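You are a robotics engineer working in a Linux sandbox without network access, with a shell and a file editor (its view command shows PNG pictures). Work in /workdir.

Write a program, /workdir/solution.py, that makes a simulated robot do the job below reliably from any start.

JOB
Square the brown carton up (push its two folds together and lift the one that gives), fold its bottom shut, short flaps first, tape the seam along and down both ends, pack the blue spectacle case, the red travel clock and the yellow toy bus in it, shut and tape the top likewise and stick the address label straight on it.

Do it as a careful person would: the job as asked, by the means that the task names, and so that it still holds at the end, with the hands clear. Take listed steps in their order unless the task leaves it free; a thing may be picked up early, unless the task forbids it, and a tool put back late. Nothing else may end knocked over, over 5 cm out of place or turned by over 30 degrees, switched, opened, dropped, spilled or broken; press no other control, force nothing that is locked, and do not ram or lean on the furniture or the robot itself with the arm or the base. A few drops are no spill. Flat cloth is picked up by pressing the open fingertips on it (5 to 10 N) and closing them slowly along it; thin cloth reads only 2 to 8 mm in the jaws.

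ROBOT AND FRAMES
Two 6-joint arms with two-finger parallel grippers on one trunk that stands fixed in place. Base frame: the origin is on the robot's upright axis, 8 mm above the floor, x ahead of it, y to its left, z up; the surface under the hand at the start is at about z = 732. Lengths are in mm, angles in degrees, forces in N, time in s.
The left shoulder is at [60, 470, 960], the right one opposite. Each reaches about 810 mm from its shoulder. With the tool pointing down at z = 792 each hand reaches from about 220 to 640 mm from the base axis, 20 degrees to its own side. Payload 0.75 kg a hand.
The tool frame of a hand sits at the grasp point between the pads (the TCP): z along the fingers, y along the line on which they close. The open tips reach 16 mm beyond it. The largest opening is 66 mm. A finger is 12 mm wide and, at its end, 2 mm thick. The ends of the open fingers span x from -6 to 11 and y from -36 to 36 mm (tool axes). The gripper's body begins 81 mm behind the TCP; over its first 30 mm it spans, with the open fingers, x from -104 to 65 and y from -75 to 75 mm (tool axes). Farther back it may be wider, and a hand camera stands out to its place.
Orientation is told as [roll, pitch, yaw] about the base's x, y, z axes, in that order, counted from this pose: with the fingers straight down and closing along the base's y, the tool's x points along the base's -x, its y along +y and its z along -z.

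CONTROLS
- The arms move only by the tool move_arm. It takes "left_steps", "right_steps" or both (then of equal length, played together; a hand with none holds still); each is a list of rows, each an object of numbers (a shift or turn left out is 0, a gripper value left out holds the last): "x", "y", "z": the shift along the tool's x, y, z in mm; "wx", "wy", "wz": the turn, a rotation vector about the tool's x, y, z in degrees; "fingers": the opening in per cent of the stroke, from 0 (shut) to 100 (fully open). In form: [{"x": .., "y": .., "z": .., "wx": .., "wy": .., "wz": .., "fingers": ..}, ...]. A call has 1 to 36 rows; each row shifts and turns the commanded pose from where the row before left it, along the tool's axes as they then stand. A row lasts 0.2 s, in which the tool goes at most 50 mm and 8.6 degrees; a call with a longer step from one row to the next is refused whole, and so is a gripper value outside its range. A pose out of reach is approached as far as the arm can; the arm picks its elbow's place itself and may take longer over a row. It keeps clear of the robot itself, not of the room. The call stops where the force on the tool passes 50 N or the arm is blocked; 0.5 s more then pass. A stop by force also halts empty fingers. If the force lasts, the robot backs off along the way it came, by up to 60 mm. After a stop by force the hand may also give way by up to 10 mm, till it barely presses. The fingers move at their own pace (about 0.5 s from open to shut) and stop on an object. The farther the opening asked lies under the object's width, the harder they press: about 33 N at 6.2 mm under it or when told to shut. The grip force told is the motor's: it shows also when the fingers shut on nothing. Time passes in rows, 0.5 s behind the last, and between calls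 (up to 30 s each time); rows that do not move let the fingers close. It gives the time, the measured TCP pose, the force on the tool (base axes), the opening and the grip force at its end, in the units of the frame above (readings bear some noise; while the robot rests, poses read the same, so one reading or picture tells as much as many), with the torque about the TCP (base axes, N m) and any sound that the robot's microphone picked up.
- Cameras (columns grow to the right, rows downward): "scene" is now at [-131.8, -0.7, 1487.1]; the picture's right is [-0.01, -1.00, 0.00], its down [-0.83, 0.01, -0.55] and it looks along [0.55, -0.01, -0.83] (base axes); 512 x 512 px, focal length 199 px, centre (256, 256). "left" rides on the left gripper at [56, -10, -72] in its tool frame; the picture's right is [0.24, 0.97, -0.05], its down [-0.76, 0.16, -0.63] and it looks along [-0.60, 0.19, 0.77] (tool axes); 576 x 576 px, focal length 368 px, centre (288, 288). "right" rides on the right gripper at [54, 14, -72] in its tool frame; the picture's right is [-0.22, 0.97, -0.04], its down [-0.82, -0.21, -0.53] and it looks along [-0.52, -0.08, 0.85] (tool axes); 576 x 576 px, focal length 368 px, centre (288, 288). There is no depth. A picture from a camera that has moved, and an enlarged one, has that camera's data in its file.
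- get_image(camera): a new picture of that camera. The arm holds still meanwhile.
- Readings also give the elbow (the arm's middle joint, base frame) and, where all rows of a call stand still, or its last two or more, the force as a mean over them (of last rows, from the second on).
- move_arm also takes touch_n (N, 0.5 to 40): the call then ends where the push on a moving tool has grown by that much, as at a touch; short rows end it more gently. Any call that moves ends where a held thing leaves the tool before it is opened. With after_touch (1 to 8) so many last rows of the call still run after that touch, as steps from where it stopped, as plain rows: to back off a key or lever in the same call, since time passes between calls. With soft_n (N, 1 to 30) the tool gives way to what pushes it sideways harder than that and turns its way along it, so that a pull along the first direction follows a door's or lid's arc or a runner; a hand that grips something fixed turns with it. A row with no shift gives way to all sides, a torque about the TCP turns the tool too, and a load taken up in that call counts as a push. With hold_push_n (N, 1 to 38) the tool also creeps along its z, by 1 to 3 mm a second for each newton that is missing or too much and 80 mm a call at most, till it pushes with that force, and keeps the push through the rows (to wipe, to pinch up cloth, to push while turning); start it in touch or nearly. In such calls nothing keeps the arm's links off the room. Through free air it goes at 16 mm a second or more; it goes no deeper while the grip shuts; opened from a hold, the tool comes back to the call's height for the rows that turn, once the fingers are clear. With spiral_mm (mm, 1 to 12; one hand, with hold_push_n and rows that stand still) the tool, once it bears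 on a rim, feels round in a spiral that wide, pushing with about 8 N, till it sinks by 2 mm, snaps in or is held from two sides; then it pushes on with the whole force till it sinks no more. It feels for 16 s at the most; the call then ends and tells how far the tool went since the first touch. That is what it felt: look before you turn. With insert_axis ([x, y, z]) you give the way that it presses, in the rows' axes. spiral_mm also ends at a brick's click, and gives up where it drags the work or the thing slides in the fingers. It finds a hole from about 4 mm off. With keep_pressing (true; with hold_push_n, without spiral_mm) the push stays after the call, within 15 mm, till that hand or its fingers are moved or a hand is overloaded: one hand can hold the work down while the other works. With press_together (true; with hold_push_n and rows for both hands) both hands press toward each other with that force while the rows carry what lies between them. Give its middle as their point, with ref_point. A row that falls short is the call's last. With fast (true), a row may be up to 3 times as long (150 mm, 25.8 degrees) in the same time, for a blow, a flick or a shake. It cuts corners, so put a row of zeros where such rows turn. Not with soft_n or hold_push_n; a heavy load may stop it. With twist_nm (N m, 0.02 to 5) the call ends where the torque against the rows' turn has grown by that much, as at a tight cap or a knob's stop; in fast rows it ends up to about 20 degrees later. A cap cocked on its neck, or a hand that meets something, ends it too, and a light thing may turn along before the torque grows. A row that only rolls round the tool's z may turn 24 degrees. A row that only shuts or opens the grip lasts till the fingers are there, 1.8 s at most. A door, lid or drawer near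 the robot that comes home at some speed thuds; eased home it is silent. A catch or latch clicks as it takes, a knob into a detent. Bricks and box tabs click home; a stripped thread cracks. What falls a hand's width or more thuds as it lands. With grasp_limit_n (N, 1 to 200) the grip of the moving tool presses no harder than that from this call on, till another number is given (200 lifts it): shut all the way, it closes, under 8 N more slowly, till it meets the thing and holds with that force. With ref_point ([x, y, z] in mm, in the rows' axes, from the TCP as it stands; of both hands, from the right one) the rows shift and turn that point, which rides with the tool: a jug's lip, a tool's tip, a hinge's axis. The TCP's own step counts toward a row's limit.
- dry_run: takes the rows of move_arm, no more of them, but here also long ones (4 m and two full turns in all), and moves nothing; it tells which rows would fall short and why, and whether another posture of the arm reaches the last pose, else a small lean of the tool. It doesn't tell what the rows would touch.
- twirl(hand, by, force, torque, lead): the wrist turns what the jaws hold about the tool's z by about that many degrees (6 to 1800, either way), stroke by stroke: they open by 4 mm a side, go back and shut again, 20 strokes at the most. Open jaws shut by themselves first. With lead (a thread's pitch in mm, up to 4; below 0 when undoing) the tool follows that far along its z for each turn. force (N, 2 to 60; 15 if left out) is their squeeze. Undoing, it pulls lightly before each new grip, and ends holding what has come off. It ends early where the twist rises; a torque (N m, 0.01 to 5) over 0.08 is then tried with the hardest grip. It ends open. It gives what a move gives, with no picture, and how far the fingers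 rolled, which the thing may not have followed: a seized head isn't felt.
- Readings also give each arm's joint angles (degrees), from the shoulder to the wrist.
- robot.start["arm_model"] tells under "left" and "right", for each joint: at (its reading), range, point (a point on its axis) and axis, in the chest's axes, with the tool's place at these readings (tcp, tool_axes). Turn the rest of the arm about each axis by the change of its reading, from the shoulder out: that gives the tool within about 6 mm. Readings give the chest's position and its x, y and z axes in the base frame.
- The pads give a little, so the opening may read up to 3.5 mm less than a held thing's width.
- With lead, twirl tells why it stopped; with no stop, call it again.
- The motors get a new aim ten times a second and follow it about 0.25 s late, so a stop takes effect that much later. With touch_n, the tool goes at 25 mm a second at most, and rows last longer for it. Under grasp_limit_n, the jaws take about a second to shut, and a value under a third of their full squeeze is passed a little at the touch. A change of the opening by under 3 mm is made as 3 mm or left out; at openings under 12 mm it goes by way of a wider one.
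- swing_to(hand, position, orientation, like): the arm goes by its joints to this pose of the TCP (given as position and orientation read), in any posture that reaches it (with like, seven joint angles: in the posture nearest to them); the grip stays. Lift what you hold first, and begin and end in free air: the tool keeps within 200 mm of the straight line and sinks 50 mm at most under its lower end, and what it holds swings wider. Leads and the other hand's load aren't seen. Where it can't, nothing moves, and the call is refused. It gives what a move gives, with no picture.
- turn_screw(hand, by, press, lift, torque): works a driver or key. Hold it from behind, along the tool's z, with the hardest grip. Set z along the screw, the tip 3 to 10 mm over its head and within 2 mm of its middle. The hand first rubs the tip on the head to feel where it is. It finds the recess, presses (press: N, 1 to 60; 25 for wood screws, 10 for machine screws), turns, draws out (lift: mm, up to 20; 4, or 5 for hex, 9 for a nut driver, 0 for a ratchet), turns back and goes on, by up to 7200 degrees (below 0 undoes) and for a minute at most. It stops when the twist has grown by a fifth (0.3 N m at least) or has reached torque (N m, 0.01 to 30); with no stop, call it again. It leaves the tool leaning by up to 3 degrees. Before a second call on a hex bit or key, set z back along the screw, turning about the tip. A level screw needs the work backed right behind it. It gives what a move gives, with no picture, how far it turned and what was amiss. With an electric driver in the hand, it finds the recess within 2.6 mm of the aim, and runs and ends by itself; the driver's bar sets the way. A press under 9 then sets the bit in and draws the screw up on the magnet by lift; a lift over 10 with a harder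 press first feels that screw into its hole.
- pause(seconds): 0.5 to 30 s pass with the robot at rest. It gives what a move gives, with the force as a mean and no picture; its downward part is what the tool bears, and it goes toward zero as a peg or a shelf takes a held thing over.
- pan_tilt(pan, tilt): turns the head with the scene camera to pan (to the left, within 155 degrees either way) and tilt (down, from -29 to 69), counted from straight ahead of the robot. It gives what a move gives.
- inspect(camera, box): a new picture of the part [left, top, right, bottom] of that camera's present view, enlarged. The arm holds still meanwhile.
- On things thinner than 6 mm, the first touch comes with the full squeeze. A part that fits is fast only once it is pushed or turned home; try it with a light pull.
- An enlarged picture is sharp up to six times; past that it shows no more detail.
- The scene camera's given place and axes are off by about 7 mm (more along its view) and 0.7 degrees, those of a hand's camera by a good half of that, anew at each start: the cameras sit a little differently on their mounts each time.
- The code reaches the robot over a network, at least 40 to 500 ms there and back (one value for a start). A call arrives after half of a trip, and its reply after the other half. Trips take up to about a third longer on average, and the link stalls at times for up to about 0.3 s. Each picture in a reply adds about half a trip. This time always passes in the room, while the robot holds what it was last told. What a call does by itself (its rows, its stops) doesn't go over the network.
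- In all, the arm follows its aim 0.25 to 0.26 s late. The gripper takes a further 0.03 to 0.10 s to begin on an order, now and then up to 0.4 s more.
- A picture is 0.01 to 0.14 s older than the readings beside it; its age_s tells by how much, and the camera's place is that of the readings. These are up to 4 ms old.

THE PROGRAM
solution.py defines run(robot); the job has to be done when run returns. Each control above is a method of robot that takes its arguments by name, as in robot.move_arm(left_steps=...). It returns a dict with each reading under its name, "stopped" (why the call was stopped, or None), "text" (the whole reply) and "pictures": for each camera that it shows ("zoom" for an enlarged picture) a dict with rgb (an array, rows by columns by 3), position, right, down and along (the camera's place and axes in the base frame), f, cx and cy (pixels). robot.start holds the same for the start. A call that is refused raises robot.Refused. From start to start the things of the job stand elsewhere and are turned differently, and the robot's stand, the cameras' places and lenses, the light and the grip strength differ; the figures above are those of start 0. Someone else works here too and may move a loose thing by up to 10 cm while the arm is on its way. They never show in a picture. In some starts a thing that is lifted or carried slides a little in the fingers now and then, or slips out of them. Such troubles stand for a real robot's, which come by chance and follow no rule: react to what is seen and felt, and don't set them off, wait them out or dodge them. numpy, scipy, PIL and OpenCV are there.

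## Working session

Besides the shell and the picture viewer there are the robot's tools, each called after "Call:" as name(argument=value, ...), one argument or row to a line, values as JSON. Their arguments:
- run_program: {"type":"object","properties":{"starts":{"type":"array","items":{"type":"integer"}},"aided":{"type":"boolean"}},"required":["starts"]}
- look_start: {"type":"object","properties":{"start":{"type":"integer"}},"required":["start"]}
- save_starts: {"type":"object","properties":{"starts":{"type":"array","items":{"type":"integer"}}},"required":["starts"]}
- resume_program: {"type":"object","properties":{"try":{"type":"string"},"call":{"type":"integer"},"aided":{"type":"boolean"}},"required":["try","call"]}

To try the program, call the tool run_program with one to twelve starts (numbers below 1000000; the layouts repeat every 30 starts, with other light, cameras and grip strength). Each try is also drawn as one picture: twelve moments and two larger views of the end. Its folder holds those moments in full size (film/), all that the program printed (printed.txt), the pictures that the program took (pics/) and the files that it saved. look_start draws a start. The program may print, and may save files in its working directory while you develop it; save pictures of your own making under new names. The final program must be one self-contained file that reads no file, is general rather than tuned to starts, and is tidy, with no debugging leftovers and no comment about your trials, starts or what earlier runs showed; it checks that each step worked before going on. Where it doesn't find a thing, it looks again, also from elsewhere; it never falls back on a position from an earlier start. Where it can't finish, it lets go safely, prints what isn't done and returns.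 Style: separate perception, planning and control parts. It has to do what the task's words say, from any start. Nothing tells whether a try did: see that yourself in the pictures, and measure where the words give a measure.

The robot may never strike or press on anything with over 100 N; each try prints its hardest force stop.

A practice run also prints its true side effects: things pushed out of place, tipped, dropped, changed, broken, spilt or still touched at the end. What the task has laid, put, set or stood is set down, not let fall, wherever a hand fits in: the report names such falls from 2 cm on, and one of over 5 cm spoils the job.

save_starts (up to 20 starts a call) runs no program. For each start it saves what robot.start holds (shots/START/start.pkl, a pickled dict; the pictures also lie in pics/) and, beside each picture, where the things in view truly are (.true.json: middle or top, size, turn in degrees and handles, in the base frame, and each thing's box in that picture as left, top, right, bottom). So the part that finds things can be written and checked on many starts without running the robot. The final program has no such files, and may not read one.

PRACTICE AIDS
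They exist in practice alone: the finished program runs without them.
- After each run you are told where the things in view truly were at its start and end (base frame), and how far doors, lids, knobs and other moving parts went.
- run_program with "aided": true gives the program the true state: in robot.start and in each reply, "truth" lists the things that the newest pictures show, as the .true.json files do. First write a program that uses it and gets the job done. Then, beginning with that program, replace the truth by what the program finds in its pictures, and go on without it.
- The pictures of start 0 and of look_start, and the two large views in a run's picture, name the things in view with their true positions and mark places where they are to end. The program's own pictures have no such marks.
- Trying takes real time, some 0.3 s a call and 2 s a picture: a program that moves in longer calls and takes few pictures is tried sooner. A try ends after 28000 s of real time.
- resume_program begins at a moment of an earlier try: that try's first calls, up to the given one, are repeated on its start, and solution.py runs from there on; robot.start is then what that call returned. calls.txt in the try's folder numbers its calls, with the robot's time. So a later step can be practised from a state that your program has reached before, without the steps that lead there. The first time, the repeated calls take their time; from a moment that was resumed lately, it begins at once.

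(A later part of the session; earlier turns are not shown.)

View /workdir/tmp/m.png

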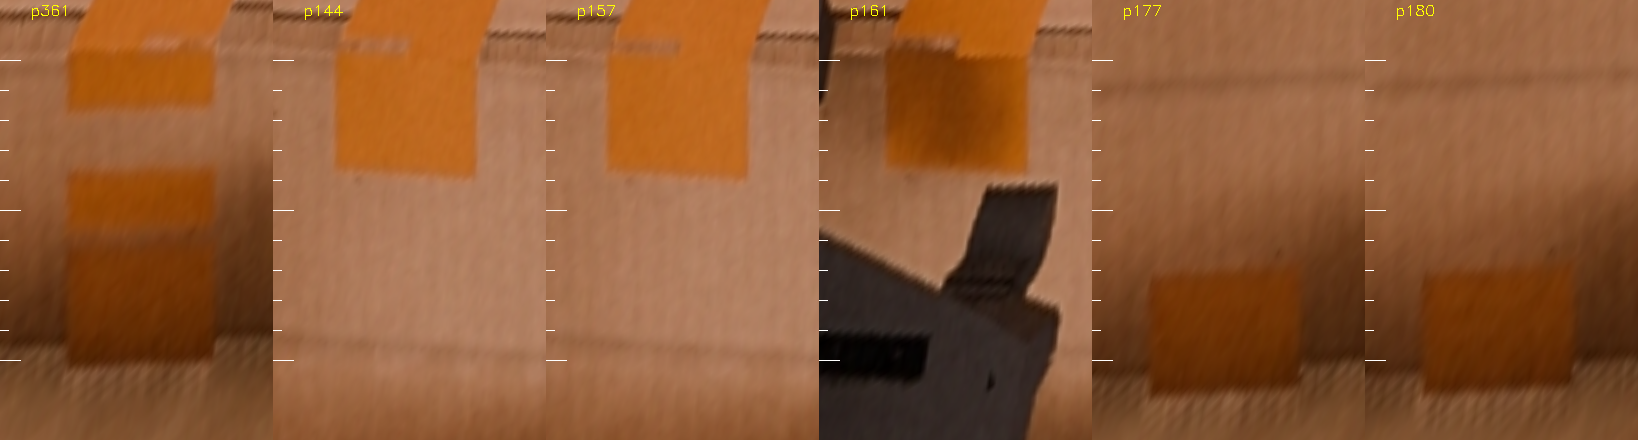

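```bash
cd /workdir && sed -n '/#302/,/#316/p' runs/062*/log.txt | cut -c1-170; echo; grep -n "roll_along\|heard" runs/058*/log.txt | cut -c1-170| head -16; ls runs/04[0-7]*/ | grep -i leaf | head; cat > tmp/t2.py <<'E'
import sys; sys.path.insert(0,'/workdir/dev')
from lib import *
from cp import load_job
j=load_job('062*','tape_top'); L=j.scene.things[[k for k in j.scene.things if k.name=='leaflet'][0]].pose
pic=load_pic(glob.glob('runs/062_start29/p333_*.png')[0])
for f in sorted(glob.glob('runs/05[01]*/p0*.png'))[:12]:
    p=load_pic(f); print(f,round(p.scale(L.p),2),f0(p.project(L.at((30,-100,60)))))
E
python3 tmp/t2.py; ls runs | head -8; ls runs/001*/ runs/002*/ | head -40
```

```text
#302 t=813 view look_at_carton<_look2 bbf=90 btf=40 bw=91 ftf=46 ltf=90 lw=89 rtf=86 rw=89 [427.0, -33.0, 800.0] -44.0 90
  carton q=0.27 len=2153 [330, -137, 801] yaw -44.6 corner 91.0 [39, 86, 47, 91]
#304 hold_down L [344,-53,857] sf[3,0,-2] F[0,2,13] w64
#305 tape_seam R [511,-198,972] sf[0,-2,-1] F[2,2,-4] w22
#306 !! move_arm  ['heard: rip']
#306 roll_along R [507,-193,999] sf[0,-3,-2] F[5,-3,-6] w22
#307 !! move_arm  ['heard: rip']
#307 roll_along R [504,-187,1030] sf[3,-9,-11] F[4,-1,-2] w22
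#308 !! move_arm  ['heard: rip']
#308 roll_along R [452,-145,1039] sf[0,3,8] F[3,0,2] w22
#309 !! move_arm  ['heard: rip']
#309 roll_along R [418,-111,1039] sf[0,2,8] F[1,0,2] w22
#310 tape_seam L [347,-56,886] sf[1,3,-2] F[0,1,-1] w66
#312 hold_down L [397,-31,852] sf[3,-4,2] F[0,4,16] w0
#313 !! move_arm  ['heard: rip, rip']
#313 roll_along R [355,-51,1040] sf[1,4,9] F[-1,-3,1] w22
#314 !! move_arm  ['heard: rip, rip']
#314 roll_along R [288,17,1034] sf[1,3,8] F[-1,-3,0] w22
#315 !! move_arm  ['heard: rip, rip, snap']
#315 roll_along R [239,73,954] sf[-5,0,-1] F[-2,3,-3] w22
#316 !! move_arm  ['heard: rip, snap']

12:#129 !! move_arm  ['heard: rip']
13:#129 roll_along R [539,-198,1062] sf[1,-3,0] F[6,-3,-7] w22
14:#130 !! move_arm  ['heard: rip']
15:#130 roll_along R [539,-198,1084] sf[1,-3,0] F[5,-3,-7] w22
16:#131 !! move_arm  ['heard: rip, rip']
17:#131 roll_along R [479,-159,1107] sf[-1,3,5] F[2,1,4] w22
18:#132 !! move_arm  ['heard: rip']
19:#132 roll_along R [439,-129,1107] sf[0,2,5] F[2,0,4] w22
22:#136 !! move_arm  ['heard: rip, rip']
23:#136 roll_along R [369,-78,1109] sf[0,2,5] F[2,1,3] w22
24:#137 !! move_arm  ['heard: rip, rip']
25:#137 roll_along R [294,-23,1102] sf[0,3,5] F[-1,-3,3] w22
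26:#138 !! move_arm  ['heard: rip, rip, snap']
27:#138 roll_along R [232,25,1019] sf[0,0,-1] F[-2,3,-2] w22
runs/050_start16/p006_genexpr.png 0.28 [237, 171]
runs/050_start16/p007_genexpr.png 0.54 [409, 37]
runs/050_start16/p008_genexpr.png 0.49 [100, 120]
runs/050_start16/p011_raw.png 0.73 [355, 39]
runs/050_start16/p014_raw.png 0.54 [237, 83]
runs/050_start16/p017_raw.png 0.6 [111, 70]
runs/050_start16/p020_raw.png 0.64 [294, 81]
runs/050_start16/p023_raw.png 0.65 [407, 41]
runs/050_start16/p057_genexpr.png 0.28 [236, 169]
runs/050_start16/p058_genexpr.png 0.54 [407, 32]
runs/050_start16/p059_genexpr.png 0.49 [99, 118]
runs/050_start16/p060_look_at_carton.png 0.83 [228, 16]
003_start10
004_start10
005_start10
006_start10
007_start0
008_start2
009_start2
010_start2ls: cannot access 'runs/001*/': No such file or directory
ls: cannot access 'runs/002*/': No such file or directory
```

```bash
cd /workdir && ls runs/00[3-7]*/pics | head -40; ls shots | head -3; ls dev
```

```text
runs/003_start10/pics:
000_left.json
000_left.png
000_right.json
000_right.png
000_scene.json
000_scene.png
003_scene.json
003_scene.png

runs/004_start10/pics:
000_left.json
000_left.png
000_right.json
000_right.png
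000_scene.json
000_scene.png
003_scene.json
003_scene.png
004_zoom.json
004_zoom.png
005_zoom.json
005_zoom.png
006_zoom.json
006_zoom.png
007_zoom.json
007_zoom.png
008_zoom.json
008_zoom.png
009_zoom.json
009_zoom.png
012_right.json
012_right.png
014_right.json
014_right.png
017_right.json
017_right.png
019_right.json
019_right.png
023_right.json
0
1
10
base.py
calfit.py
calfit2.py
caltest.py
cp.py
db.pkl
design.py
e1.py
e10.py
e11.py
e12.py
e13.py
e14.py
e15.py
e16.py
e17.py
e18.py
e19.py
e2.py
e20.py
e21.py
e22.py
e23.py
e24.py
e3.py
e30.py
e31.py
e4.py
e5.py
e6.py
e7.py
e8.py
e9.py
fake.py
fing.py
fitshow.py
ident.py
ident2.py
ident3.py
ident4.py
kin0.py
l.sh
layouts.py
lib.py
lib0.py
m1.py
m2.py
maps.py
mkdb.py
mont.py
plot.py
s.sh
sim.py
stubs.py
sub.py
t1.py
t_survey.py
upd.py
x1.py
x2.py
x3.py
x4.py
xlib.py
```

```bash
cd /workdir && cat > dev/x5.py <<'E'
def gst(j,tag):
    c=j.scene.carton; a=j.arms['right']; g=a.pose@j.gun_grasps[0].inverse(); G=c.rim.inverse()@g
    log(tag,'roller',f1(G.at(ROLLER)),'pitch',round(heading((-G.R[2,0],-G.R[0,0])),1),'sf',f0(a.shortfall@c.rim.R),'F',f0(a.force@c.rim.R))
    return g
def x_top(j):
    self=j; carton=j.scene.carton; grasp=j.gun_grasps[0]
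    L=j.scene.things[LEAFLET].pose
    j.rig.view(L.at((30,-100,60)),120)
    self.hold_down(plan_seam_hold)
    self.rig.move(step=12, right=[UP_AND_OVER[0][0].goal(carton, grasp, off=off) for off in (25, 5)])
    self.roll_along(UP_AND_OVER)
    self.scene.carton = carton = carton._replace(flaps=np.full(4, 90.0))
    self.shift({'left': 30 * UP}, step=10)
    self.hold_down(plan_side_hold)
    self.roll_along(ON_AND_DOWN[:2])
def x_down(j):
    carton=j.scene.carton; grasp=j.gun_grasps[0]
    for t in ON_AND_DOWN[2][:2]+[Track(-END,z,-90,-40) for z in (-22,-30,-38,-46,-54,-62)]:
        _move(j.rig,step=8,turn=3,right=t.goal(carton,grasp,6)); g=gst(j,str(t.z)); j.rig.view(carton.rim.at((-END,0,0)),110)
E
python3 build.py x_top,x_down '062*' 301 dev/xlib.py dev/x5.py
```

```text
/workdir/runs/062_start29 []
```

Call:
resume_program(
  try="062_start29",
  call=301,
  aided=true,
)

```text
start 29: the program ran to its end; ended at 866 s after 29 calls; force stops 0; side effects: wj carton front top is still touched; wj gun is still touched; picture: runs/066_start29/film.png
truly, at the start (base frame, mm): brown carton middle [493.0, -97.0, 750.0], turned -91.0 degrees; blue spectacle case middle [300.0, 330.0, 767.0], turned -109.0 degrees; brown carton inside top [448.0, -97.0, 821.0], turned -91.0 degrees; red travel clock middle [663.0, 160.0, 760.0], turned -93.0 degrees; yellow toy bus middle [334.0, 182.0, 767.0], turned -160.0 degrees; address label middle [498.0, 134.0, 823.0], turned -90.0 degrees; brown carton front bottom flap middle [407.0, -96.0, 750.0], turned to 0.0 degrees (shut 90.0, open 0.0); brown carton left bottom flap middle [411.0, -61.0, 756.0], turned to 0.0 degrees (shut 90.0, open 0.0); brown carton back bottom flap middle [405.0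, -236.0, 758.0], turned to 0.0 degrees (shut 90.0, open 0.0); label feeder middle [523.0, 134.0, 785.0], turned -90.0 degrees; brown carton left wall middle [493.0, -62.0, 756.0], turned to 2.0 degrees (shut 90.0, open 0.0); brown carton back wall middle [491.0, -237.0, 758.0], turned to 178.0 degrees (shut 90.0, open 0.0); brown carton left top flap middle [576.0, -63.0, 756.0], turned to 0.0 degrees (shut 90.0, open 0.0); brown carton front top flap middle [579.0, -98.0, 750.0], turned to 0.0 degrees (shut 90.0, open 0.0); brown carton back top flap middle [578.0, -238.0, 758.0], turned to 0.0 degrees (shut 90.0, open 0.0); red tape gun middle [515.0, -452.0, 777.0], turned 31.0 degrees
truly, at the end (base frame, mm): address label middle [498.0, 134.0, 823.0], turned -90.0 degrees; brown carton front top flap middle [403.0, -59.0, 851.0], turned to 89.8 degrees (shut 90.0, open 0.0); red tape gun middle [254.0, 41.0, 937.0], turned -45.0 degrees; brown carton left top flap middle [327.0, -35.0, 847.0], turned to 90.3 degrees (shut 90.0, open 0.0); brown carton back top flap middle [353.0, -111.0, 851.0], turned to 90.0 degrees (shut 90.0, open 0.0); brown carton left wall middle [302.0, -10.0, 800.0], turned to 89.4 degrees (shut 90.0, open 0.0); brown carton left bottom flap middle [327.0, -35.0, 753.0], turned to 89.7 degrees (shut 90.0, open 0.0); brown carton back wall middle [328.0, -137.0, 800.0], turned to 90.7 degrees (shut 90.0, open 0.0); label feeder middle [523.0, 134.0, 785.0], turned -90.0 degrees; parcel leaflet middle [817.0, -116.0, 881.0], turned -85.0 degrees
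truly, parts that move: brown carton front bottom flap turns from 90 (shut) to 0 (open) degrees: 0 at the start, 0 to 0 on the way, 0 at the end; brown carton left bottom flap turns from 90 (shut) to 0 (open) degrees: 0 at the start, 0 to 89.7 on the way, 89.7 at the end; brown carton back bottom flap turns from 90 (shut) to 0 (open) degrees: 0 at the start, 0 to 90.2 on the way, 90 at the end; brown carton left wall turns from 90 (shut) to 0 (open) degrees: 2 at the start, 2 to 89.4 on the way, 89.4 at the end; brown carton back wall turns from 90 (shut) to 0 (open) degrees: 178 at the start, 90.6 to 178 on the way, 90.7 at the end; brown carton left top flap turns from 90 (shut) to 0 (open) degrees: 0 at the start, 0 to 158 on the way, 90.3 at the end; brown carton front top flap turns from 90 (shut) to 0 (open) degrees: 0 at the start, -33.4 to 90 on the way, 89.8 at the end; brown carton back top flap turns from 90 (shut) to 0 (open) degrees: 0 at the start, -33.8 to 90.1 on the way, 90 at the end
```

```bash
cd /workdir && bash dev/s.sh '066*' | grep -v view; python3 dev/mont.py 3 500 runs/066*/p*.png
```

```text
## 066_start29
#304 hold_down L [345,-53,857] sf[3,0,-2] F[-1,1,14] w64
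#305 x_top R [511,-198,972] sf[0,-2,-1] F[3,1,-4] w22
#306 !! move_arm  ['heard: rip']
#306 roll_along R [507,-193,999] sf[0,-3,-3] F[4,-4,-6] w22
#307 !! move_arm  ['heard: rip']
#307 roll_along R [505,-190,1025] sf[2,-6,-7] F[2,-3,-2] w22
#308 !! move_arm  ['heard: rip']
#308 roll_along R [453,-145,1039] sf[0,3,8] F[3,1,2] w22
#309 !! move_arm  ['heard: rip']
#309 roll_along R [419,-111,1040] sf[0,3,7] F[1,0,2] w22
#310 x_top L [348,-55,887] sf[0,2,-2] F[0,0,-2] w66
#312 hold_down L [398,-31,852] sf[3,-4,3] F[0,4,18] w0
#313 !! move_arm  ['heard: rip,rip']
#313 roll_along R [356,-50,1041] sf[0,4,8] F[-1,-2,2] w22
#314 !! move_arm  ['heard: rip,rip']
#314 roll_along R [288,16,1034] sf[1,3,8] F[0,-3,1] w22
== x_top done #314 t=847
#315 !! move_arm  ['heard: rip']
3.5 roller [-136,-10.6,-3.4] pitch -36.4 sf [3,4,18] F [2,-3,-5]
-14 roller [-112,1.1,-9.6] pitch -41.9 sf [-4,-3,-1] F [-4,0,-3]
#319 !! move_arm  ['heard: rip']
-22 roller [-111.6,1.3,-16.4] pitch -42.1 sf [-4,-3,-2] F [-4,0,-3]
#321 !! move_arm  ['heard: rip']
-30 roller [-111.3,0.7,-25.4] pitch -41.9 sf [-5,-3,-1] F [-3,1,-3]
#323 !! move_arm  ['heard: snap,rip,snap']
-38 roller [-111,1.8,-30.2] pitch -42.2 sf [-5,-3,-4] F [-5,-1,1]
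-46 roller [-111,0.9,-39.2] pitch -42.3 sf [-4,-2,-3] F [-5,0,-2]
-54 roller [-110.8,0.8,-46.4] pitch -42.3 sf [-4,-2,-4] F [-5,-1,-2]
-62 roller [-110.5,1,-54.3] pitch -42.4 sf [-5,-2,-4] F [-4,0,-2]
== x_down done #330 t=865
```

View /workdir/tmp/m.png

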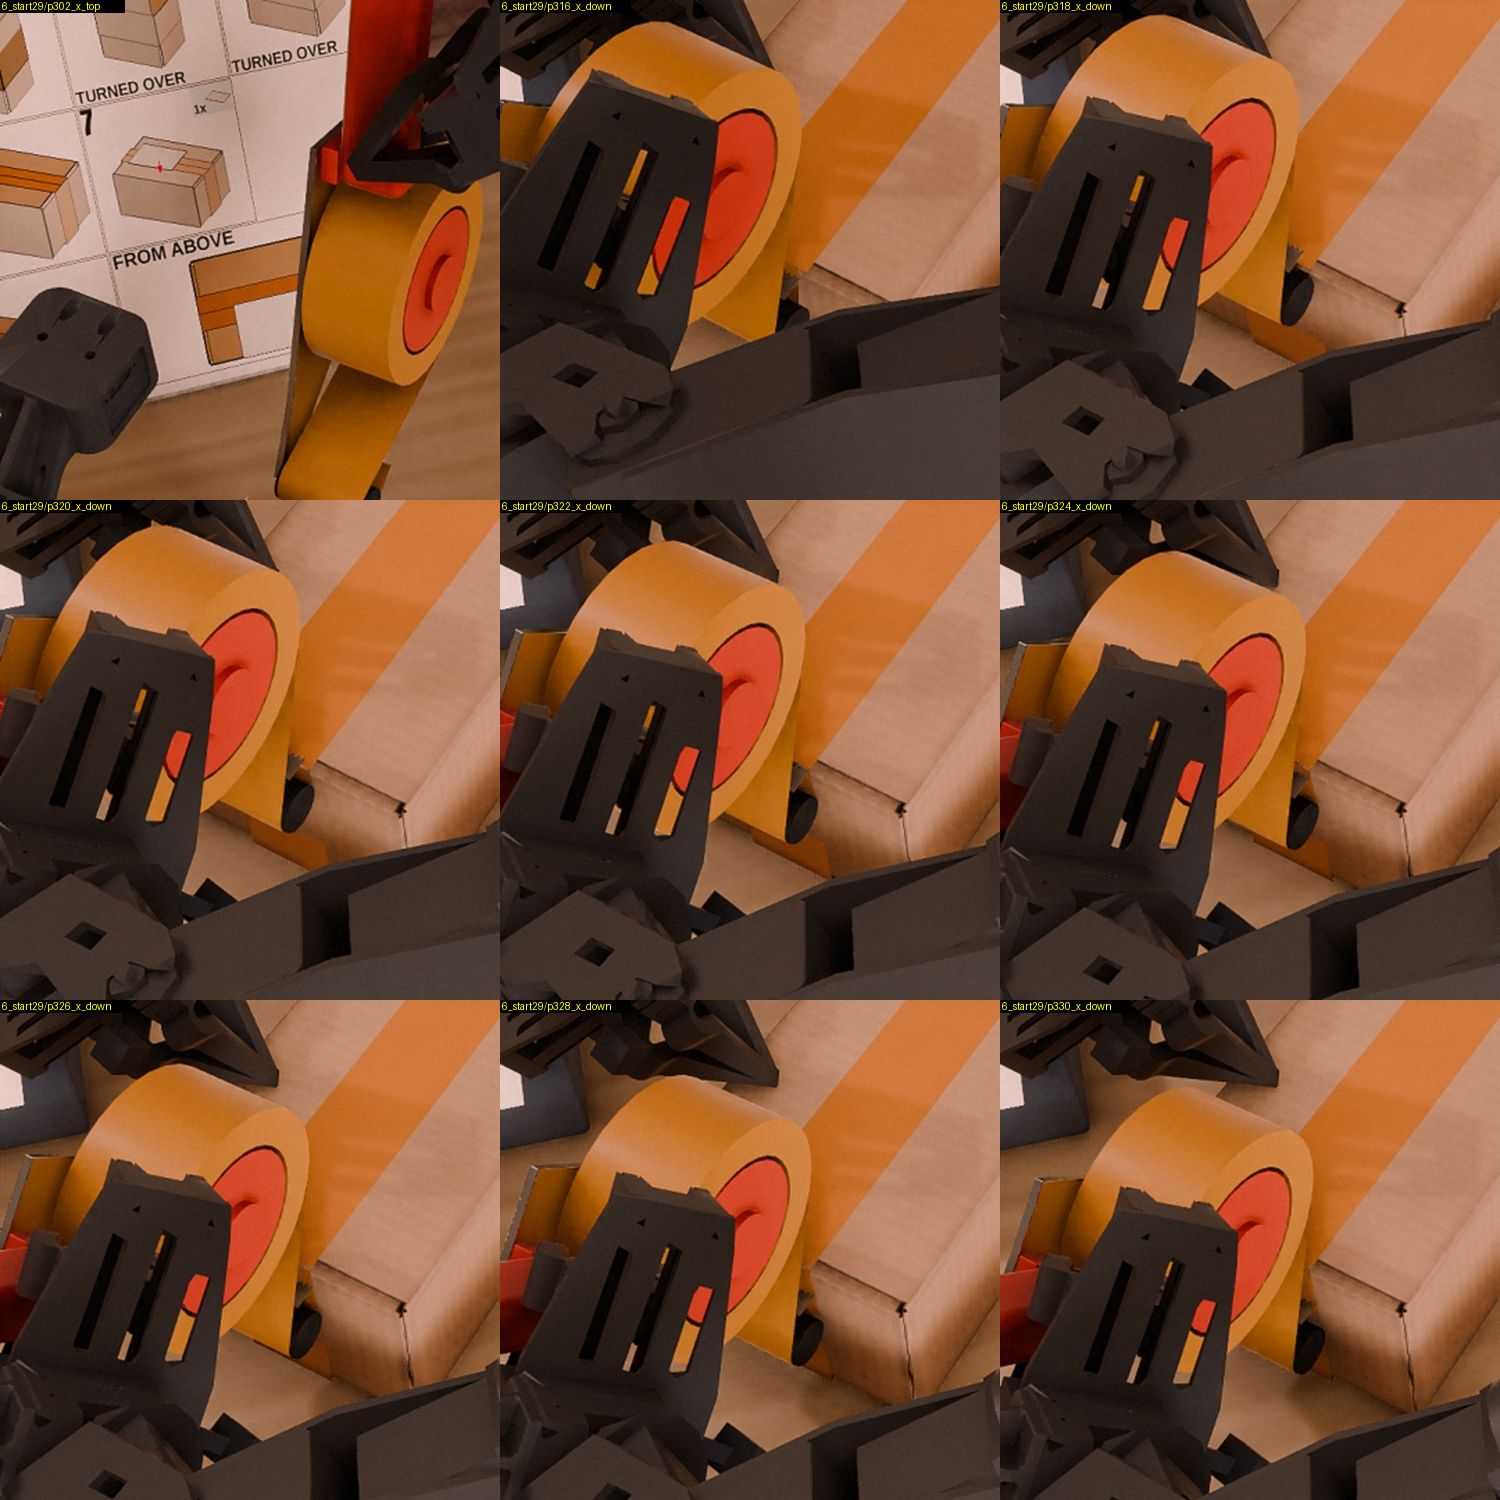

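```bash
cd /workdir; sed -n '1,/^class Track/p' src/j_plan_flaps.py;  sed -n '/^def plan_gun_grasp/,$p' src/j_plan_flaps.py
```

```text
# ======================================================================================
# Planning: folding, taping and carrying
# ======================================================================================

SHORT_FLAPS = {'left': LEFT, 'right': RIGHT}
LONG_FLAPS = {'left': BACK, 'right': FRONT}
PINCH_DEPTH = 27.0
SPREAD = -38.0      # where the long flaps rest for packing


def inward(frame, side):
    """The heading from a hand's end of the carton to its middle."""
    return frame.yaw + 90 - 90 * SIDES[side]


class Flap:
    """One free flap of the standing carton, to be bent inward (sense 1) or outward (-1) by a fingertip."""

    def __init__(self, carton, k, sense):
        self.hinge, self.rest, self.sense = carton._replace(corner=90).hinge(k), carton.flaps[k], sense
        self.length, self.radius = (LENGTH, 46.0) if k in (FRONT, BACK) else (WIDTH, 37.0)

    def spot(self, angle, off=0.0):
        """Where the fingertip touches the flap at some angle, or stands off it."""
        return self.hinge.at(rot_x(-angle) @ (0, -BOARD / 2 - self.sense * (BOARD + off), self.radius))

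    def push(self, angle):
        """The force that holds it there. The crease is elastic at first and then yields."""
        moment = np.clip(0.049 * self.sense * (angle - self.rest), 0, max(0.31 + 0.018 * self.sense * angle, 0))
        return self.hinge.R @ rot_x(-angle) @ EY * self.sense * moment * self.length / self.radius

    def stroke(self, angles):
        """Spots and pushes that come down beside the flap and bend it through some angles.

        A flap that leans against the stroke is first carried upright by its edge."""
        leaning = max(-self.sense * self.rest, 0)
        out, low = 25 + FLAP * sin(leaning), FLAP * cos(leaning) - 26
        way = [((out, 70 if self.sense > 0 and leaning < 10 else 100), NO_PUSH), ((out, low), NO_PUSH),
               ((out - 12, low + 2), NO_PUSH), ((14, self.radius), self.push(0))]
        return ([(self.hinge.at((0, -self.sense * beside, height)), push) for (beside, height), push in way]
                + [(self.spot(angle), self.push(angle)) for angle in angles])


def over_short_flap(carton, side):
    """Tool axes with the jaws closing along the seam."""
    return [tool_axes(inward(carton.base, side), lean, SIDES[side] * roll)
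            for lean, roll in around((14, 20, 8, 26), (-90, 90))]


def over_long_flap(carton, side, leans, cants):
    """Tool axes that lean in from a hand's end of the carton, and a little from its side."""
    return [carton.base.R @ rot_x(-SIDES[side] * cant) @ tool_axes(90 - 90 * SIDES[side], lean)
            for lean, cant in around(leans, cants)]


def plan_short_flaps(carton, boxes):
    """Each hand folds its short flap in with one finger, and ends astride of flap and wall."""
    def ways(side):
        flap = Flap(carton, SHORT_FLAPS[side], 1)
        for axes in over_short_flap(carton, side):
            closing = axes[:, 1] * np.sign(axes[:, 1] @ flap.hinge.R[:, 1])
            spots = flap.stroke((25, 50, 70, 90)) + [
                (flap.hinge.at((0, inside, height)), -down * UP) for inside, height, down in
                ((37, -PINCH_DEPTH, 6), (34, -PINCH_DEPTH, 6), (42, 0, 0), (42, 80, 0))]
            yield [Goal(tip_pose(spot - closing * width / 2 - 6 * axes[:, 0], axes), width, push)
                   for (spot, push), width in zip(spots, [0] * 6 + [30] + [WIDEST] * 5)]

    return choose_ways(ways, boxes)


def plan_long_flaps(carton, boxes):
    """The hands push the long flaps down from opposite sides, so that the carton stays where it is."""
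    def ways(side):
        flap = Flap(carton, LONG_FLAPS[side], 1)
        back = [(flap.spot(55, 6), NO_PUSH), (flap.spot(65, 70), NO_PUSH)]
        for axes in over_long_flap(carton, side, (35, 40, 28), (12, 22)):
            yield [Goal(tip_pose(spot, axes), 0, push) for spot, push in flap.stroke((20, 45, 70, 92)) + back]

    return choose_ways(ways, boxes, 0)


def plan_spreading(carton, boxes):
    """The hands bend the long flaps outward, to make room for a hand between them."""
    def ways(side):
        flap = Flap(carton, LONG_FLAPS[side], -1)
        back = [(flap.spot(SPREAD + 8), NO_PUSH), (flap.hinge.at((0, 0, 100)), NO_PUSH)]
        for axes in over_long_flap(carton, side, (28, 32, 22), (8, 14)):
            yield [Goal(tip_pose(spot, axes), 0, push) for spot, push in flap.stroke((-25, -50, -72)) + back]

    return choose_ways(ways, boxes, 0)


def pressing(spot, axes, width, push, height=60):
    return [Goal(tip_pose(spot + height * UP, axes), width), Goal(tip_pose(spot, axes), width, push)]


def plan_seam_hold(carton, boxes):
    """The left hand presses both long flaps down, with a finger on either side of the seam."""
    spot = carton.rim.at((-45, 0, BOARD))
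    return Room('left', boxes).choose(pressing(spot, tool_axes(carton.base.yaw, lean), WIDEST, -14 * UP, 85)
                                      for lean in (34, 40, 28))


def plan_side_hold(carton, boxes):
    """The left hand steadies the carton from beside the seam, clear of the gun."""
    spot, push = carton.rim.at((-20, 50, BOARD)), carton.base.R @ (0, -1.5, -18)
    return Room('left', boxes, 0).choose(pressing(spot, tool_axes(carton.base.yaw - turn, lean, -90), 0, push, 30)
                                         for turn, lean in around((60, 75), (42, 50)))


GUN_WEIGHT, CARTON_WEIGHT, ITEM_WEIGHT = 4.7, 1.0, 0.8
GUN_LEANS = (38, 35)     # of the fingers on the handle, for the wrist to follow the whole seam


def gun_grasp(lean=GUN_LEANS[0]):
    """The tool in the gun's frame."""
    return Pose(GUN_GRIP, tool_axes(0, lean, 180))


def gun_load(grasp):
    boxes = Thing(GUN, upright(0, 0, 0, 0), np.ones(3), 0).boxes()
    return Load.held_by(grasp, boxes, GUN_WEIGHT, ROLLER)


class Track(namedtuple('Track', 'x z normal pitch')):
def plan_gun_grasp(scene, places, leans):
    """A grasp on the handle that suits some places of the gun. Where the wrist needs it, it is a little askew."""
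    options = (Pose(GUN_GRIP, rot_z(turn) @ rot_x(cant) @ gun_grasp(lean).R)
               for lean, turn, cant in around(leans, either_way(12, 4), either_way(8, 8)))
    return best_of(options, least(lambda grasp: (gun_slack(scene, place, grasp) for place in places)))


def plan_gun_rest(scene):
    """A free place from which the gun can be picked up for taping."""
    blocks = Blocks(scene.boxes(but=[GUN]) + [scene.carton.box])

    def slacks(place):
        points = np.vstack([edge_points(box.corners()) for box in scene.things[GUN]._replace(pose=place).boxes()])
        yield scene.edge_distance(points).min() / 30
        yield blocks.gaps(points).min() / 25 - 0.6
        yield gun_slack(scene, place, gun_grasp())

    return best_of((upright(400 + x, y - 560, scene.table, 40 + yaw) @ upright(-GUN_GRIP[0], 0, 0, 0) for x, y, yaw in
                    around(either_way(120, 30), either_way(150, 30), either_way(120, 20))), least(slacks))


def closing_slacks(scene, carton, boxes):
    """What has to hold for the carton to be shut and taped where it stands."""
    yield scene.edge_distance(carton._replace(flaps=np.zeros(4)).box.corners()).min() / 20 - 0.2
    yield Blocks(boxes).gaps(carton.outline()).min() / 25
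    yield taping_slack(carton, boxes, gun_grasp())
    for plan in (plan_seam_hold, plan_side_hold, plan_short_flaps, plan_long_flaps):
        yield plan(carton, boxes).slack


SQUEEZE = 9.0


class Squeeze(namedtuple('Squeeze', 'frame roll lean')):
    """The carton held by its end walls: the open left fingers roll it, the shut right ones are its pivot.

    The frame is level and midway between the hands. The roll counts from where the left hand's bracket is on top.
    Half way round that hand lies level, and upside down it leans from above again."""

    def goal(self, side, force=0.0, off=0.0):
        sign, lean = SIDES[side], 90 - (90 - self.lean) * cos(self.roll)
        axes = rot_x(self.roll) @ tool_axes(0, lean) if side == 'left' else tool_axes(138, 67, 55)
        spot = self.frame.at((-sign * (END + 5 * norm(axes[1:, 2]) + off), 0, 0))
        push = force * (sign * self.frame.R[:, 0] + 0.07 * UP)
        return Goal(tip_pose(spot, self.frame.R @ axes), WIDEST if side == 'left' else 0.0, push)

    def raised(self, height):
        return self._replace(frame=self.frame.shifted(height * UP))

    def toward(self, other):
        """Holds in between, up to another one."""
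        distance, angle = self.frame.gap(other.frame)
        shares = np.linspace(0, 1, int(max(distance / 60, angle / 12, abs(other.roll - self.roll) / 12)) + 2)[1:]
        return [Squeeze(self.frame.toward(other.frame, share), *((1 - share) * vec(*self[1:]) + share * vec(*other[1:])))
                for share in shares]


def plan_squeeze(carton, boxes, roll):
    """How the hands take hold of the standing carton, or let go of it."""
    def slacks(hold):
        for side in SIDES:
            yield Room(side, boxes).slack([hold.goal(side), hold.goal(side, off=18)])

    frame = carton.tube.shifted((12 if carton.under else -12) * UP)
    return best_of((Squeeze(frame, roll, lean) for lean in (46, 42, 55, 70)), least(slacks))


def plan_carrying(carton, site, boxes):
    """The holds through which the hands take the carton to a site, and turn it over if it is to stand on its other end."""
    over = carton.under != site.under
    first, last = plan_squeeze(carton, boxes, 180 * over).option, plan_squeeze(site, boxes, 0).option
    if not (first and last):
        return Choice(None, 0.0)
    rooms, points = {side: Room(side, boxes) for side in SIDES}, last.frame.local(site.outline())

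    def way(x, y, height, yaw):
        level = site.base.p[2] + height
        middle = [Squeeze(upright(x, y, level, yaw), roll, 46) for roll in (180, 20) if over]
        keys = [first, first.raised(level - first.frame.p[2]), *middle, last.raised(level - last.frame.p[2]), last.raised(30)]
        return [first] + [hold for a, b in zip(keys, keys[1:]) for hold in a.toward(b)] + [last]

    def slacks(holds):
        for side, room in rooms.items():
            yield room.slack([hold.goal(side) for hold in holds])
        for hold in holds[1:-1]:
            yield rooms['left'].blocks.gaps(hold.frame.at(points @ rot_x(hold.roll).T)).min() / 20

    options = around((370, 330), (-110, -60, -160), (175, 240), (-24, -15)) if over else [(0, 0, h, 0) for h in (110, 170)]
    return best_of((way(*values) for values in options), least(slacks))
```

```bash
cd /workdir && cat src/i_plan_steps.py; cat dev/sim.py
```

```text
# ======================================================================================
# Planning: where the hands go in each step
# ======================================================================================

PARKED = {'left': tip_pose((250, 440, 1030), tool_axes(0, 10)),
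          'right': tip_pose((270, -530, 1110), tool_axes(-15, 30))}
# Fingertips (x, y, z, facing, lean, roll) of the left and the right hand as they are shown to the camera.
SHOWN = [((400, 120, 880, 120, 20, 120), (360, -180, 880, 90, 20, 130)),
         ((330, 90, 880, 180, 20, 170), (320, -370, 880, 90, 20, 140)),
         ((300, -80, 880, -90, 40, -130), (300, -480, 880, 60, 40, 130)),
         ((250, 50, 1000, -150, 60, -170), (320, -200, 1000, 120, 20, 150)),
         ((390, 140, 880, -120, 40, -150), (250, -80, 1000, 90, 60, 140)),
         ((240, 190, 1000, -90, 20, -130), (350, -90, 880, 90, 40, 130)),
         ((300, 250, 880, -90, 40, -140), (260, -130, 1000, -120, 20, -120)),
         ((300, -60, 880, -90, 40, -130), (310, -510, 880, -120, 0, -70))]


def choose_place(scene, options, slacks):
    """The first good place for the carton, and the items that have to be put aside for it.

    slacks(place, boxes) yields what has to hold. The first option is where the carton is, for which less will do."""
    def best(places, but):
        slack = least(functools.partial(slacks, boxes=scene.boxes(but)))
        return best_of(places, lambda place: slack(place) / (0.35 if place is options[0] else 0.8))

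    free = best(options, ITEMS)
    if not free:
        raise Trouble('there is no room to work on the table')
    as_it_is = best(options, ())
    if as_it_is.slack >= min(free.slack, 0.8):
        return as_it_is.option, []
    return free.option, [kind for kind in ITEMS if best([free.option], set(ITEMS) - {kind}).slack < min(free.slack, 1)]


def from_above(pose):
    return [pose.shifted(65 * UP), pose]


def plan_touch(scene, side, near):
    """A pose with the shut fingers on a free spot of the table."""
    places = scene.places(near, 200, 25)
    places = places[scene.edge_distance(places) > 50]
    room = Room(side, scene.boxes() + [scene.carton.box], 0)
    return room.choose(([tip_pose(place, tool_axes(-45 * SIDES[side], 5))]
                        for place in sorted(places, key=lambda place: norm(place[:2] - near))), 35)


class FoldGrip(namedtuple('FoldGrip', 'side lean roll rise', defaults=[0.0])):
    """The upper edges of the fingertips, set into one of the lying carton's two folds or a little higher."""

    def edge(self, tool):
        return tool.at((8.2 if self.roll else -1.7, 0, TIP[2]))

    def pose(self, carton, back=0.0, up=0.0):
        """The tool's pose at the fold, or back and up from it; never lower than with the fingertips on the table."""
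        sign = SIDES[self.side]
        spot = carton.tube.at(-sign * (LENGTH * EX + WIDTH * carton.across) / 2) + carton.base.R @ (-sign * back, 0, up)
        spot[2] = max(spot[2], carton.base.p[2] + 10 * sin(self.lean)) + self.rise
        axes = tool_axes(carton.base.yaw + 90 - 90 * sign, self.lean, self.roll)
        return Pose(spot - self.edge(Pose(np.zeros(3), axes)), axes)


FOLD_GRIPS = {'left': [FoldGrip('left', lean, 0) for lean in (27, 25, 30)],
              'right': [FoldGrip('right', 20, 180), FoldGrip('right', 28, 0), FoldGrip('right', 15, 180)]}
FOLD_WIDTHS = {'left': 14, 'right': 44}
BACKSTOP = FoldGrip('left', 40, 0, 6)
HALF_OPEN, PAST_SQUARE, OVERBENT = 60.0, 91.0, 135.0


def plan_opening(carton, boxes):
    """How each hand takes its fold of the lying carton."""
    shapes = [carton._replace(corner=corner) for corner in (carton.corner, 35, HALF_OPEN)]
    grips, slack = {}, 1.0
    for side, options in FOLD_GRIPS.items():
        room = Room(side, boxes, FOLD_WIDTHS[side])
        choice = best_of(options, lambda grip: room.slack([grip.pose(carton, 10), *map(grip.pose, shapes)]))
        if not choice:
            return choice
        grips[side], slack = choice.option, min(slack, choice.slack)
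    return Choice(grips, min(slack, Blocks([ROBOT_PLATE]).gaps(shapes[1].outline()).min() / 20 - 0.4))


@functools.lru_cache(maxsize=None)
def sites(table):
    """Places for the standing carton within reach of both hands, the best first."""
    return [upright(400 + x, y - 125, table, yaw - 40)
            for x, y, yaw in around(either_way(80, 20), either_way(80, 20), either_way(18, 6))]


def plan_lift_by_flap(carton, site, boxes):
    """Poses in which the right hand nears the lying carton's upper flap, pinches it, lifts it and stands it up."""
    def way(turn, tilt, roll):
        def pinch(shape, tilt=0):
            hinge = shape.hinge(BACK)
            return tip_pose(hinge.at((0, -2 - tilt / 4, 26)), hinge.R @ rot_x(tilt) @ tool_axes(0, 0, roll) @ rot_y(turn))

        grasp, down = pinch(carton, tilt), pinch(carton._replace(base=site, lying=False))
        return [grasp.shifted(carton.tube.R @ (0, 0, 60)), grasp, pinch(carton, 10).shifted(130 * UP),
                down.shifted(36 * UP), down]

    return Room('right', boxes, 50).choose(way(*values) for values in around(either_way(30, 15), (25, 35), (0, 180)))


def plan_bending_place(scene, carton, right, boxes):
    """The carton moved to where there is room to bend it past square and to pick it up."""
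    rooms, site = {side: Room(side, boxes, FOLD_WIDTHS[side]) for side in SIDES}, sites(scene.table)[0]

    def slacks(moved):
        shapes = [moved._replace(corner=corner) for corner in (HALF_OPEN, PAST_SQUARE, OVERBENT)]
        yield rooms['left'].slack([BACKSTOP.pose(moved)])
        yield scene.edge_distance(moved.middle) / 50 - 1.2
        yield rooms['left'].blocks.gaps(np.vstack([shape.outline() for shape in shapes])).min() / 12
        yield rooms['right'].slack([right.pose(shape) for shape in shapes])
        yield plan_lift_by_flap(shapes[1], site, boxes).slack

    return best_of((carton._replace(base=carton.base @ upright(x, y, 0, turn)) for x, y, turn in
                    around((0, 30, 60, 90), either_way(25, 25), either_way(12, 12))), least(slacks))


def plan_flat_place(scene):
    """Where the flat carton can be opened, as near as may be to where it lies."""
    carton, start = scene.carton, dragged_at(scene.carton)
    points = start.local(carton.outline())

    def slacks(moved, boxes):
        blocks = Blocks(boxes)
        yield Kinematics('left').margin(Kinematics('left').inverse(FOLD_GRIPS['left'][-1].pose(moved))) / 12
        yield scene.edge_distance(moved.base.at([(0, 0, 0), (LENGTH + WIDTH, 0, 0)])).min() / 40 - 1.5
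        needed = np.minimum(blocks.gaps(start.at(points)) - 3, 10)
        yield all((blocks.gaps(start.toward(dragged_at(moved), share).at(points)) >= needed).all()
                  for share in (1, 0.5, 0.75, 0.25))
        opening = plan_opening(moved, boxes)
        yield opening.slack - 0.1
        yield plan_bending_place(scene, moved, opening.option['right'], boxes).slack

    options = [carton._replace(base=upright(x, y, scene.table, yaw))
               for x, y, yaw in grid(range(300, 460, 20), range(-180, 130, 30), range(-110, -45, 10))]
    options.sort(key=lambda moved: np.dot(start.gap(dragged_at(moved)), (1, 3)))
    return choose_place(scene, [carton] + options, slacks)


def dragged_at(carton, side='right'):
    return carton.base @ upright(30 if side == 'left' else LENGTH - 15, 0, 9, 0)


def plan_drag(side, start, end, boxes):
    """Poses for a hand that comes down on something, slides it from frame to frame under its fingertips and rises."""
    radial = heading((start.p + end.p) / 2 - Kinematics(side).shoulder)
    spots = [start.p + 30 * UP, *np.linspace(start.p, end.p, 4), end.p + 25 * UP]
    return Room(side, boxes, 0).choose([tip_pose(spot, tool_axes(radial - SIDES[side] * turn, lean, roll)) for spot in spots]
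                                       for lean, turn, roll in around((20, 30, 10, 40, 50), (30, 0, -30), (0, 60, -60)))


def item_grasp(thing, lean, cant=0.0):
    """The tool's pose, in an item's frame, that takes it across its width."""
    axes = rot_x(cant) @ tool_axes(0, lean)
    height = max({CASE: 11.0, BUS: 20.0, CLOCK: 6.0}[thing.kind], 3 + 35 * abs(sin(cant)) + 5 * abs(sin(lean)))
    return tip_pose(height * UP + 9 * axes[:, 2] * (1, 1, 0), axes)


def plan_item_grasp(scene, thing):
    """Any grasp, in the item's frame, with which the left hand can pick it up."""
    room = Room('left', scene.boxes(but=[thing.kind]) + [scene.carton.box, scene.top(12)])
    grasps = (thing.pose.inverse() @ alike.pose @ item_grasp(thing, *tilt)
              for tilt in around(either_way(40, 10), either_way(10, 10)) for alike in thing.turns())
    return best_of(grasps, lambda grasp: room.slack(from_above(thing.pose @ grasp), 6))


def resting_slacks(scene, thing, gap):
    """What has to hold for an item to lie on the table, apart from the rest and in view."""
    blocks, points = Blocks(scene.boxes(but=[thing.kind]) + [scene.carton.box]), edge_points(thing.box.corners())
    yield scene.edge_distance(points).min() / 30 - 0.5
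    yield blocks.gaps(points).min() / gap - 0.8
    yield blocks.hide(EYE, points).mean() < 0.2


def plan_aside(scene, thing):
    """A grasp for the left hand, and a free place for the item well away from the work."""
    grasp = plan_item_grasp(scene, thing)
    if not grasp:
        return grasp
    room = Room('left', scene.boxes(but=[thing.kind]) + [scene.carton.box, scene.top(12)])

    def slacks(moved):
        yield from resting_slacks(scene, moved, 25)
        yield room.slack(from_above(moved.pose @ grasp.option))
        yield max(room.slack(from_above(alike.pose @ item_grasp(thing, 25))) for alike in moved.turns())

    places = sorted(scene.places((380, 300), 200, 25), key=lambda place: norm(place[:2] - (360, 330)))
    moved = best_of((thing._replace(pose=upright(*place, thing.pose.yaw + turn))
                     for place in places for turn in either_way(60, 30)), least(slacks))
    return moved and Choice((grasp.option, moved.option.pose), min(grasp.slack, moved.slack))


def plan_pull(scene, thing):
    """Where an item that cannot be picked up is to be slid, and the left hand's poses for that."""
    boxes = scene.boxes(but=[thing.kind]) + [scene.carton.box]
    blocks, points = Blocks(boxes), edge_points(thing.box.corners())
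    top, needed = thing.pose.shifted(thing.size * UP), np.minimum(blocks.gaps(points) - 2, 10)

    def slacks(shift):
        moved = thing._replace(pose=thing.pose.shifted(shift))
        yield from resting_slacks(scene, moved, 15)
        yield all((blocks.gaps(points + share * shift) >= needed).all() for share in (0.2, 0.4, 0.6, 0.8))
        yield plan_drag('left', top, top.shifted(shift), boxes).slack
        yield plan_item_grasp(scene, moved._replace(pose=moved.pose.shifted(-12 * unit(shift)))).slack

    shift = best_of((rot_z(way) @ EX * far for far in (60, 100, 140, 190) for way in range(0, 360, 20)), least(slacks))
    return shift and shift._replace(option=(thing.pose.shifted(shift.option),
                                            plan_drag('left', top, top.shifted(shift.option), boxes).option))


"""kinematic dry run on the true layouts: sim.py STEPS STARTS [-v]"""
import sys,time,traceback,types; sys.path.insert(0,'/workdir/dev')
import lib
from lib import *
DB=pickle.load(open('/workdir/dev/db.pkl','rb')); V='-v' in sys.argv
SAID=[]
lib.log=print if V else (lambda *a:SAID.append(' '.join(map(str,a))) if a[0] in os.environ.get('SAY','').split() else None); lib.truth_line=lambda T:''; lib.print=lib.log
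Kinematics.lead=lambda s,*a:np.zeros(6)
class Fake:
    class Refused(Exception): pass
    def __init__(s,st):
        s.start=pickle.load(open(f'/workdir/shots/{st}/start.pkl','rb')); s.fresh={}; s.rows=0; s.notes=[]; s.z=DB[st]['z']
        s.q={h:six(s.start[h+'_joint angles']) for h in SIDES}; s.p={h:Kinematics(h).forward(s.q[h]) for h in SIDES}; s.w=dict.fromkeys(SIDES,66.); s.start=s.rep()
    def rep(s):
        r=dict(s.start); r['pictures']=dict.fromkeys(('zoom','scene'),s.start['pictures']['scene']); r['stopped']=None; r['text']='heard: rip\nheard: snap'
        for h in SIDES:
            p=Kinematics(h).forward(s.q[h]); p=p.shifted(UP*max(0,s.z-p.at(TIP)[2]))
            r[h+'_position']=list(p.p); r[h+'_orientation']=list(Rotation.from_matrix(p.R@TOOL_DOWN).as_euler('xyz',degrees=True)); r[h+'_joint angles']=np.insert(s.q[h],2,0); r[h+'_gripper_width']=s.w[h]
        return r
    def where(s): return '>'.join(f.name for f in traceback.extract_stack() if '_all' in f.filename and f.name not in ('move','attempts'))
    def put(s,h,p,near,jump):
        K=Kinematics(h); q=K.inverse(p,near); s.p[h]=p
        if K.margin(q)<-3: s.notes.append(f'REACH {h} {s.where()}'); lib.log('reach',f0(q))
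        elif jump and np.abs(q-s.q[h]).max()>35: s.notes.append(f'JUMP {h} {s.where()}')
        s.q[h]=q
    def swing_to(s,hand,position,orientation,like): s.put(hand,Pose(vec(*position),R_from_rpy(orientation)),six(like),False); return s.rep()
    def move_arm(s,**k):
        n=max(len(k.get(h+'_steps',[])) for h in SIDES); s.rows+=n+4
        for i in range(n):
            hs=[h for h in SIDES if h+'_steps' in k]
            for h in hs:
                r=k[h+'_steps'][i]; s.put(h,s.p[h]@Pose(vec(*[r.get(a,0) for a in 'xyz']),from_rotvec([r.get('w'+a,0) for a in 'xyz'])),s.q[h],True)
                if 'fingers' in r: s.w[h]=r['fingers']*.66
            if s.job.scene.things and i%2==(n-1)%2:
                for h in hs:
                    o=Kinematics(OTHER[h]); qo=s.q[OTHER[h]]; g=Room(h,s.job.scene.fixtures()+hand_boxes(o.forward(qo))[:4]+o.links(qo),s.w[h]).gaps(s.q[h])
                    if g.min()<2 and not (g.argmin()==2 and 'take_label' in s.where()): s.notes.append(f"HIT {h} {'leaflet feeder label plate rail motor bracket camera upper fore'.split()[g.argmin()]} {s.where()}")
        return s.rep()
    def inspect(s,**k): return {'pictures':s.rep()['pictures']}
    get_image=inspect
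    def __getattr__(s,n): return lambda **k:s.rep()
lib._move=Rig.move
for a in sys.argv[3:]:
    if a.endswith('.py'): exec(open(a).read(),vars(lib))
def make(st):
    job=Job(Fake(st)); job.rig.robot.job=job; d=DB[st]; sc=job.scene; z=d['z']
    def survey():
        for n,v in d.items():
            if n.isupper(): k=getattr(lib,n); sc.things[k]=Thing(k,upright(v[0],v[1],z,v[2]),vec(v[3],v[3],v[4]),0)
        sc.carton=Carton.flat(upright(*d['carton'][:2],z,d['carton'][2]))
    def look(guess,**k): sc.carton=guess; return guess
    sc.survey=survey; sc.look_for=lambda k,*a,**kw:sc.things[k]; sc.look_at_carton=look
    c=job.rig.calibration; c.table=z; c.see_fingers=lambda *a:True; c.solve=lambda:None
    job.rig.turn_head(0,0); survey()
    exec(open('/workdir/dev/stubs.py').read(),{**vars(lib),'job':job,'sc':sc})
    return job
def one(st):
    SAID.clear(); job=make(st); t=time.time(); names=sys.argv[1].split(','); out=''
    if ':' in names[0]:
        N=[n for n,_ in Job.STEPS]; lo,hi=names[0].split(':'); names=N[N.index(lo) if lo else 0:N.index(hi)+1 if hi else None]
    if names[0]!='get_ready': [job.rig.swing(h,PARKED[h]) for h in SIDES]
    for n in names:
        try: (getattr(job,n) if hasattr(job,n) else lambda:getattr(lib,n)(job))(); lib.log('==',n,f0(job.scene.carton.base.p[:2]),round(job.scene.carton.base.yaw))
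        except Trouble as e: out=f'TROUBLE {e} @'+'>'.join(f.name for f in traceback.extract_tb(e.__traceback__)[1:] if f.name!='attempts'); break
    c=job.scene.carton.base
    return f'{st} {time.time()-t:.0f}s sim{job.rig.robot.rows*.2:.0f} {f0([*c.p[:2],c.yaw])} {" ".join(SAID)} {out} '+'; '.join(dict.fromkeys(job.rig.robot.notes))
if __name__=='__main__':
    import multiprocessing as mp
    S=range(30) if sys.argv[2]=='all' else eval(sys.argv[2]+',')
    for r in (map(one,S) if V else mp.Pool(2).imap(one,S)): print(r,flush=True)
```

```bash
cd /workdir && cat > tmp/t.py <<'E'
import sys; sys.path.insert(0,'/workdir/dev')
from lib import *
DB=pickle.load(open('/workdir/dev/db.pkl','rb'))
print([round(DB[s]['z']) for s in range(30)])
print({s:f0(DB[s]['LABEL'][:3]) for s in range(30)})
g=gun_grasp(); room=Room('right',[ROBOT_PLATE],26,gun_load(g))
for z in (725,):
  for yaw in (-28,-40,-52,-64):
    print('z',z,'yaw',yaw,' (max pitch with margin>4 and gap>5; limit R=reach P=plate) cols y=-245..-45')
    for x in (320,360,400,440,480):
        row=[]
        for y in (-245,-205,-165,-125,-85,-45):
            c=Carton.standing(upright(x,y,z,yaw),90.); best='--'
            for p in range(34,80,2):
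                q=room.arm.inverse(Track(-END,-50,-90,-p).goal(c,g).pose); m=room.arm.margin(q); gp=room.gaps(q).min()
                if m<4 or gp<5: best+= 'R' if m<4 else 'P'; break
                best=str(p)
            row.append(best+('*' if taping_slack(c,[ROBOT_PLATE],g)>0 else ' '))
        print(x,*row)
E
python3 tmp/t.py
```

```text
[732, 738, 731, 738, 743, 746, 734, 739, 734, 748, 746, 731, 741, 737, 734, 747, 735, 752, 744, 747, 747, 748, 739, 744, 745, 736, 731, 737, 730, 747]
{0: [507, 48, -30], 1: [475, -39, 2], 2: [584, 51, 33], 3: [586, -107, 11], 4: [456, 172, 15], 5: [515, -9, 21], 6: [596, 51, 3], 7: [573, 139, -1], 8: [580, 30, -7], 9: [549, -136, 16], 10: [551, 71, -5], 11: [559, -119, -38], 12: [594, 112, -40], 13: [488, 54, 2], 14: [542, 82, 6], 15: [534, -173, -20], 16: [538, 85, -4], 17: [552, 52, 31], 18: [501, -50, 30], 19: [536, 114, 5], 20: [596, 77, 7], 21: [508, -74, -18], 22: [486, 161, 25], 23: [554, 64, 11], 24: [610, 69, -39], 25: [516, 12, -7], 26: [414, 60, -8], 27: [557, -7, -2], 28: [561, 87, 12], 29: [502, 132, -1]}
z 725 yaw -28  (max pitch with margin>4 and gap>5; limit R=reach P=plate) cols y=-245..-45
320 --P  --P  --P  --P  --P  --P 
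360 46P  46P  46P  46P  46P  46P 
400 58P* 58P* 58P* 58P* 58P* 58P*
440 62P* 62P* 62P* 62P* 62P* 62P*
480 62P* 62P* 62P* 62P* 62P* 62P*
z 725 yaw -40  (max pitch with margin>4 and gap>5; limit R=reach P=plate) cols y=-245..-45
320 --P  --P  --P  --P  --P  --P 
360 50P* 50P* 50P* 50P* 50P* 50P*
400 62P* 62P* 62P* 62P* 62P* 62P*
440 62P* 62P* 62P* 62P* 62P* 62P*
480 62P* 62P* 62P* 62P* 62P* 62P*
z 725 yaw -52  (max pitch with margin>4 and gap>5; limit R=reach P=plate) cols y=-245..-45
320 50P* 50P* 50P* 50P* 50P* 48R 
360 62P* 62P* 62P* 62P* 62R* 50R*
400 62P* 62P* 62P* 62P* 62R* 50R*
440 62P* 62P* 62P* 62P* 62R* 48R*
480 70P* 70P* 70P* 70P* 60R* 46R*
z 725 yaw -64  (max pitch with margin>4 and gap>5; limit R=reach P=plate) cols y=-245..-45
320 62P* 62P* 62P* 54R  42R  --R 
360 62P* 62P* 62P* 54R  42R  --R 
400 64P* 64P* 64R* 54R  40R  --R 
440 76P* 74R* 64R* 52R* 38R  --R 
480 76P* 72R* 62R* 50R* 36R  --R 
```

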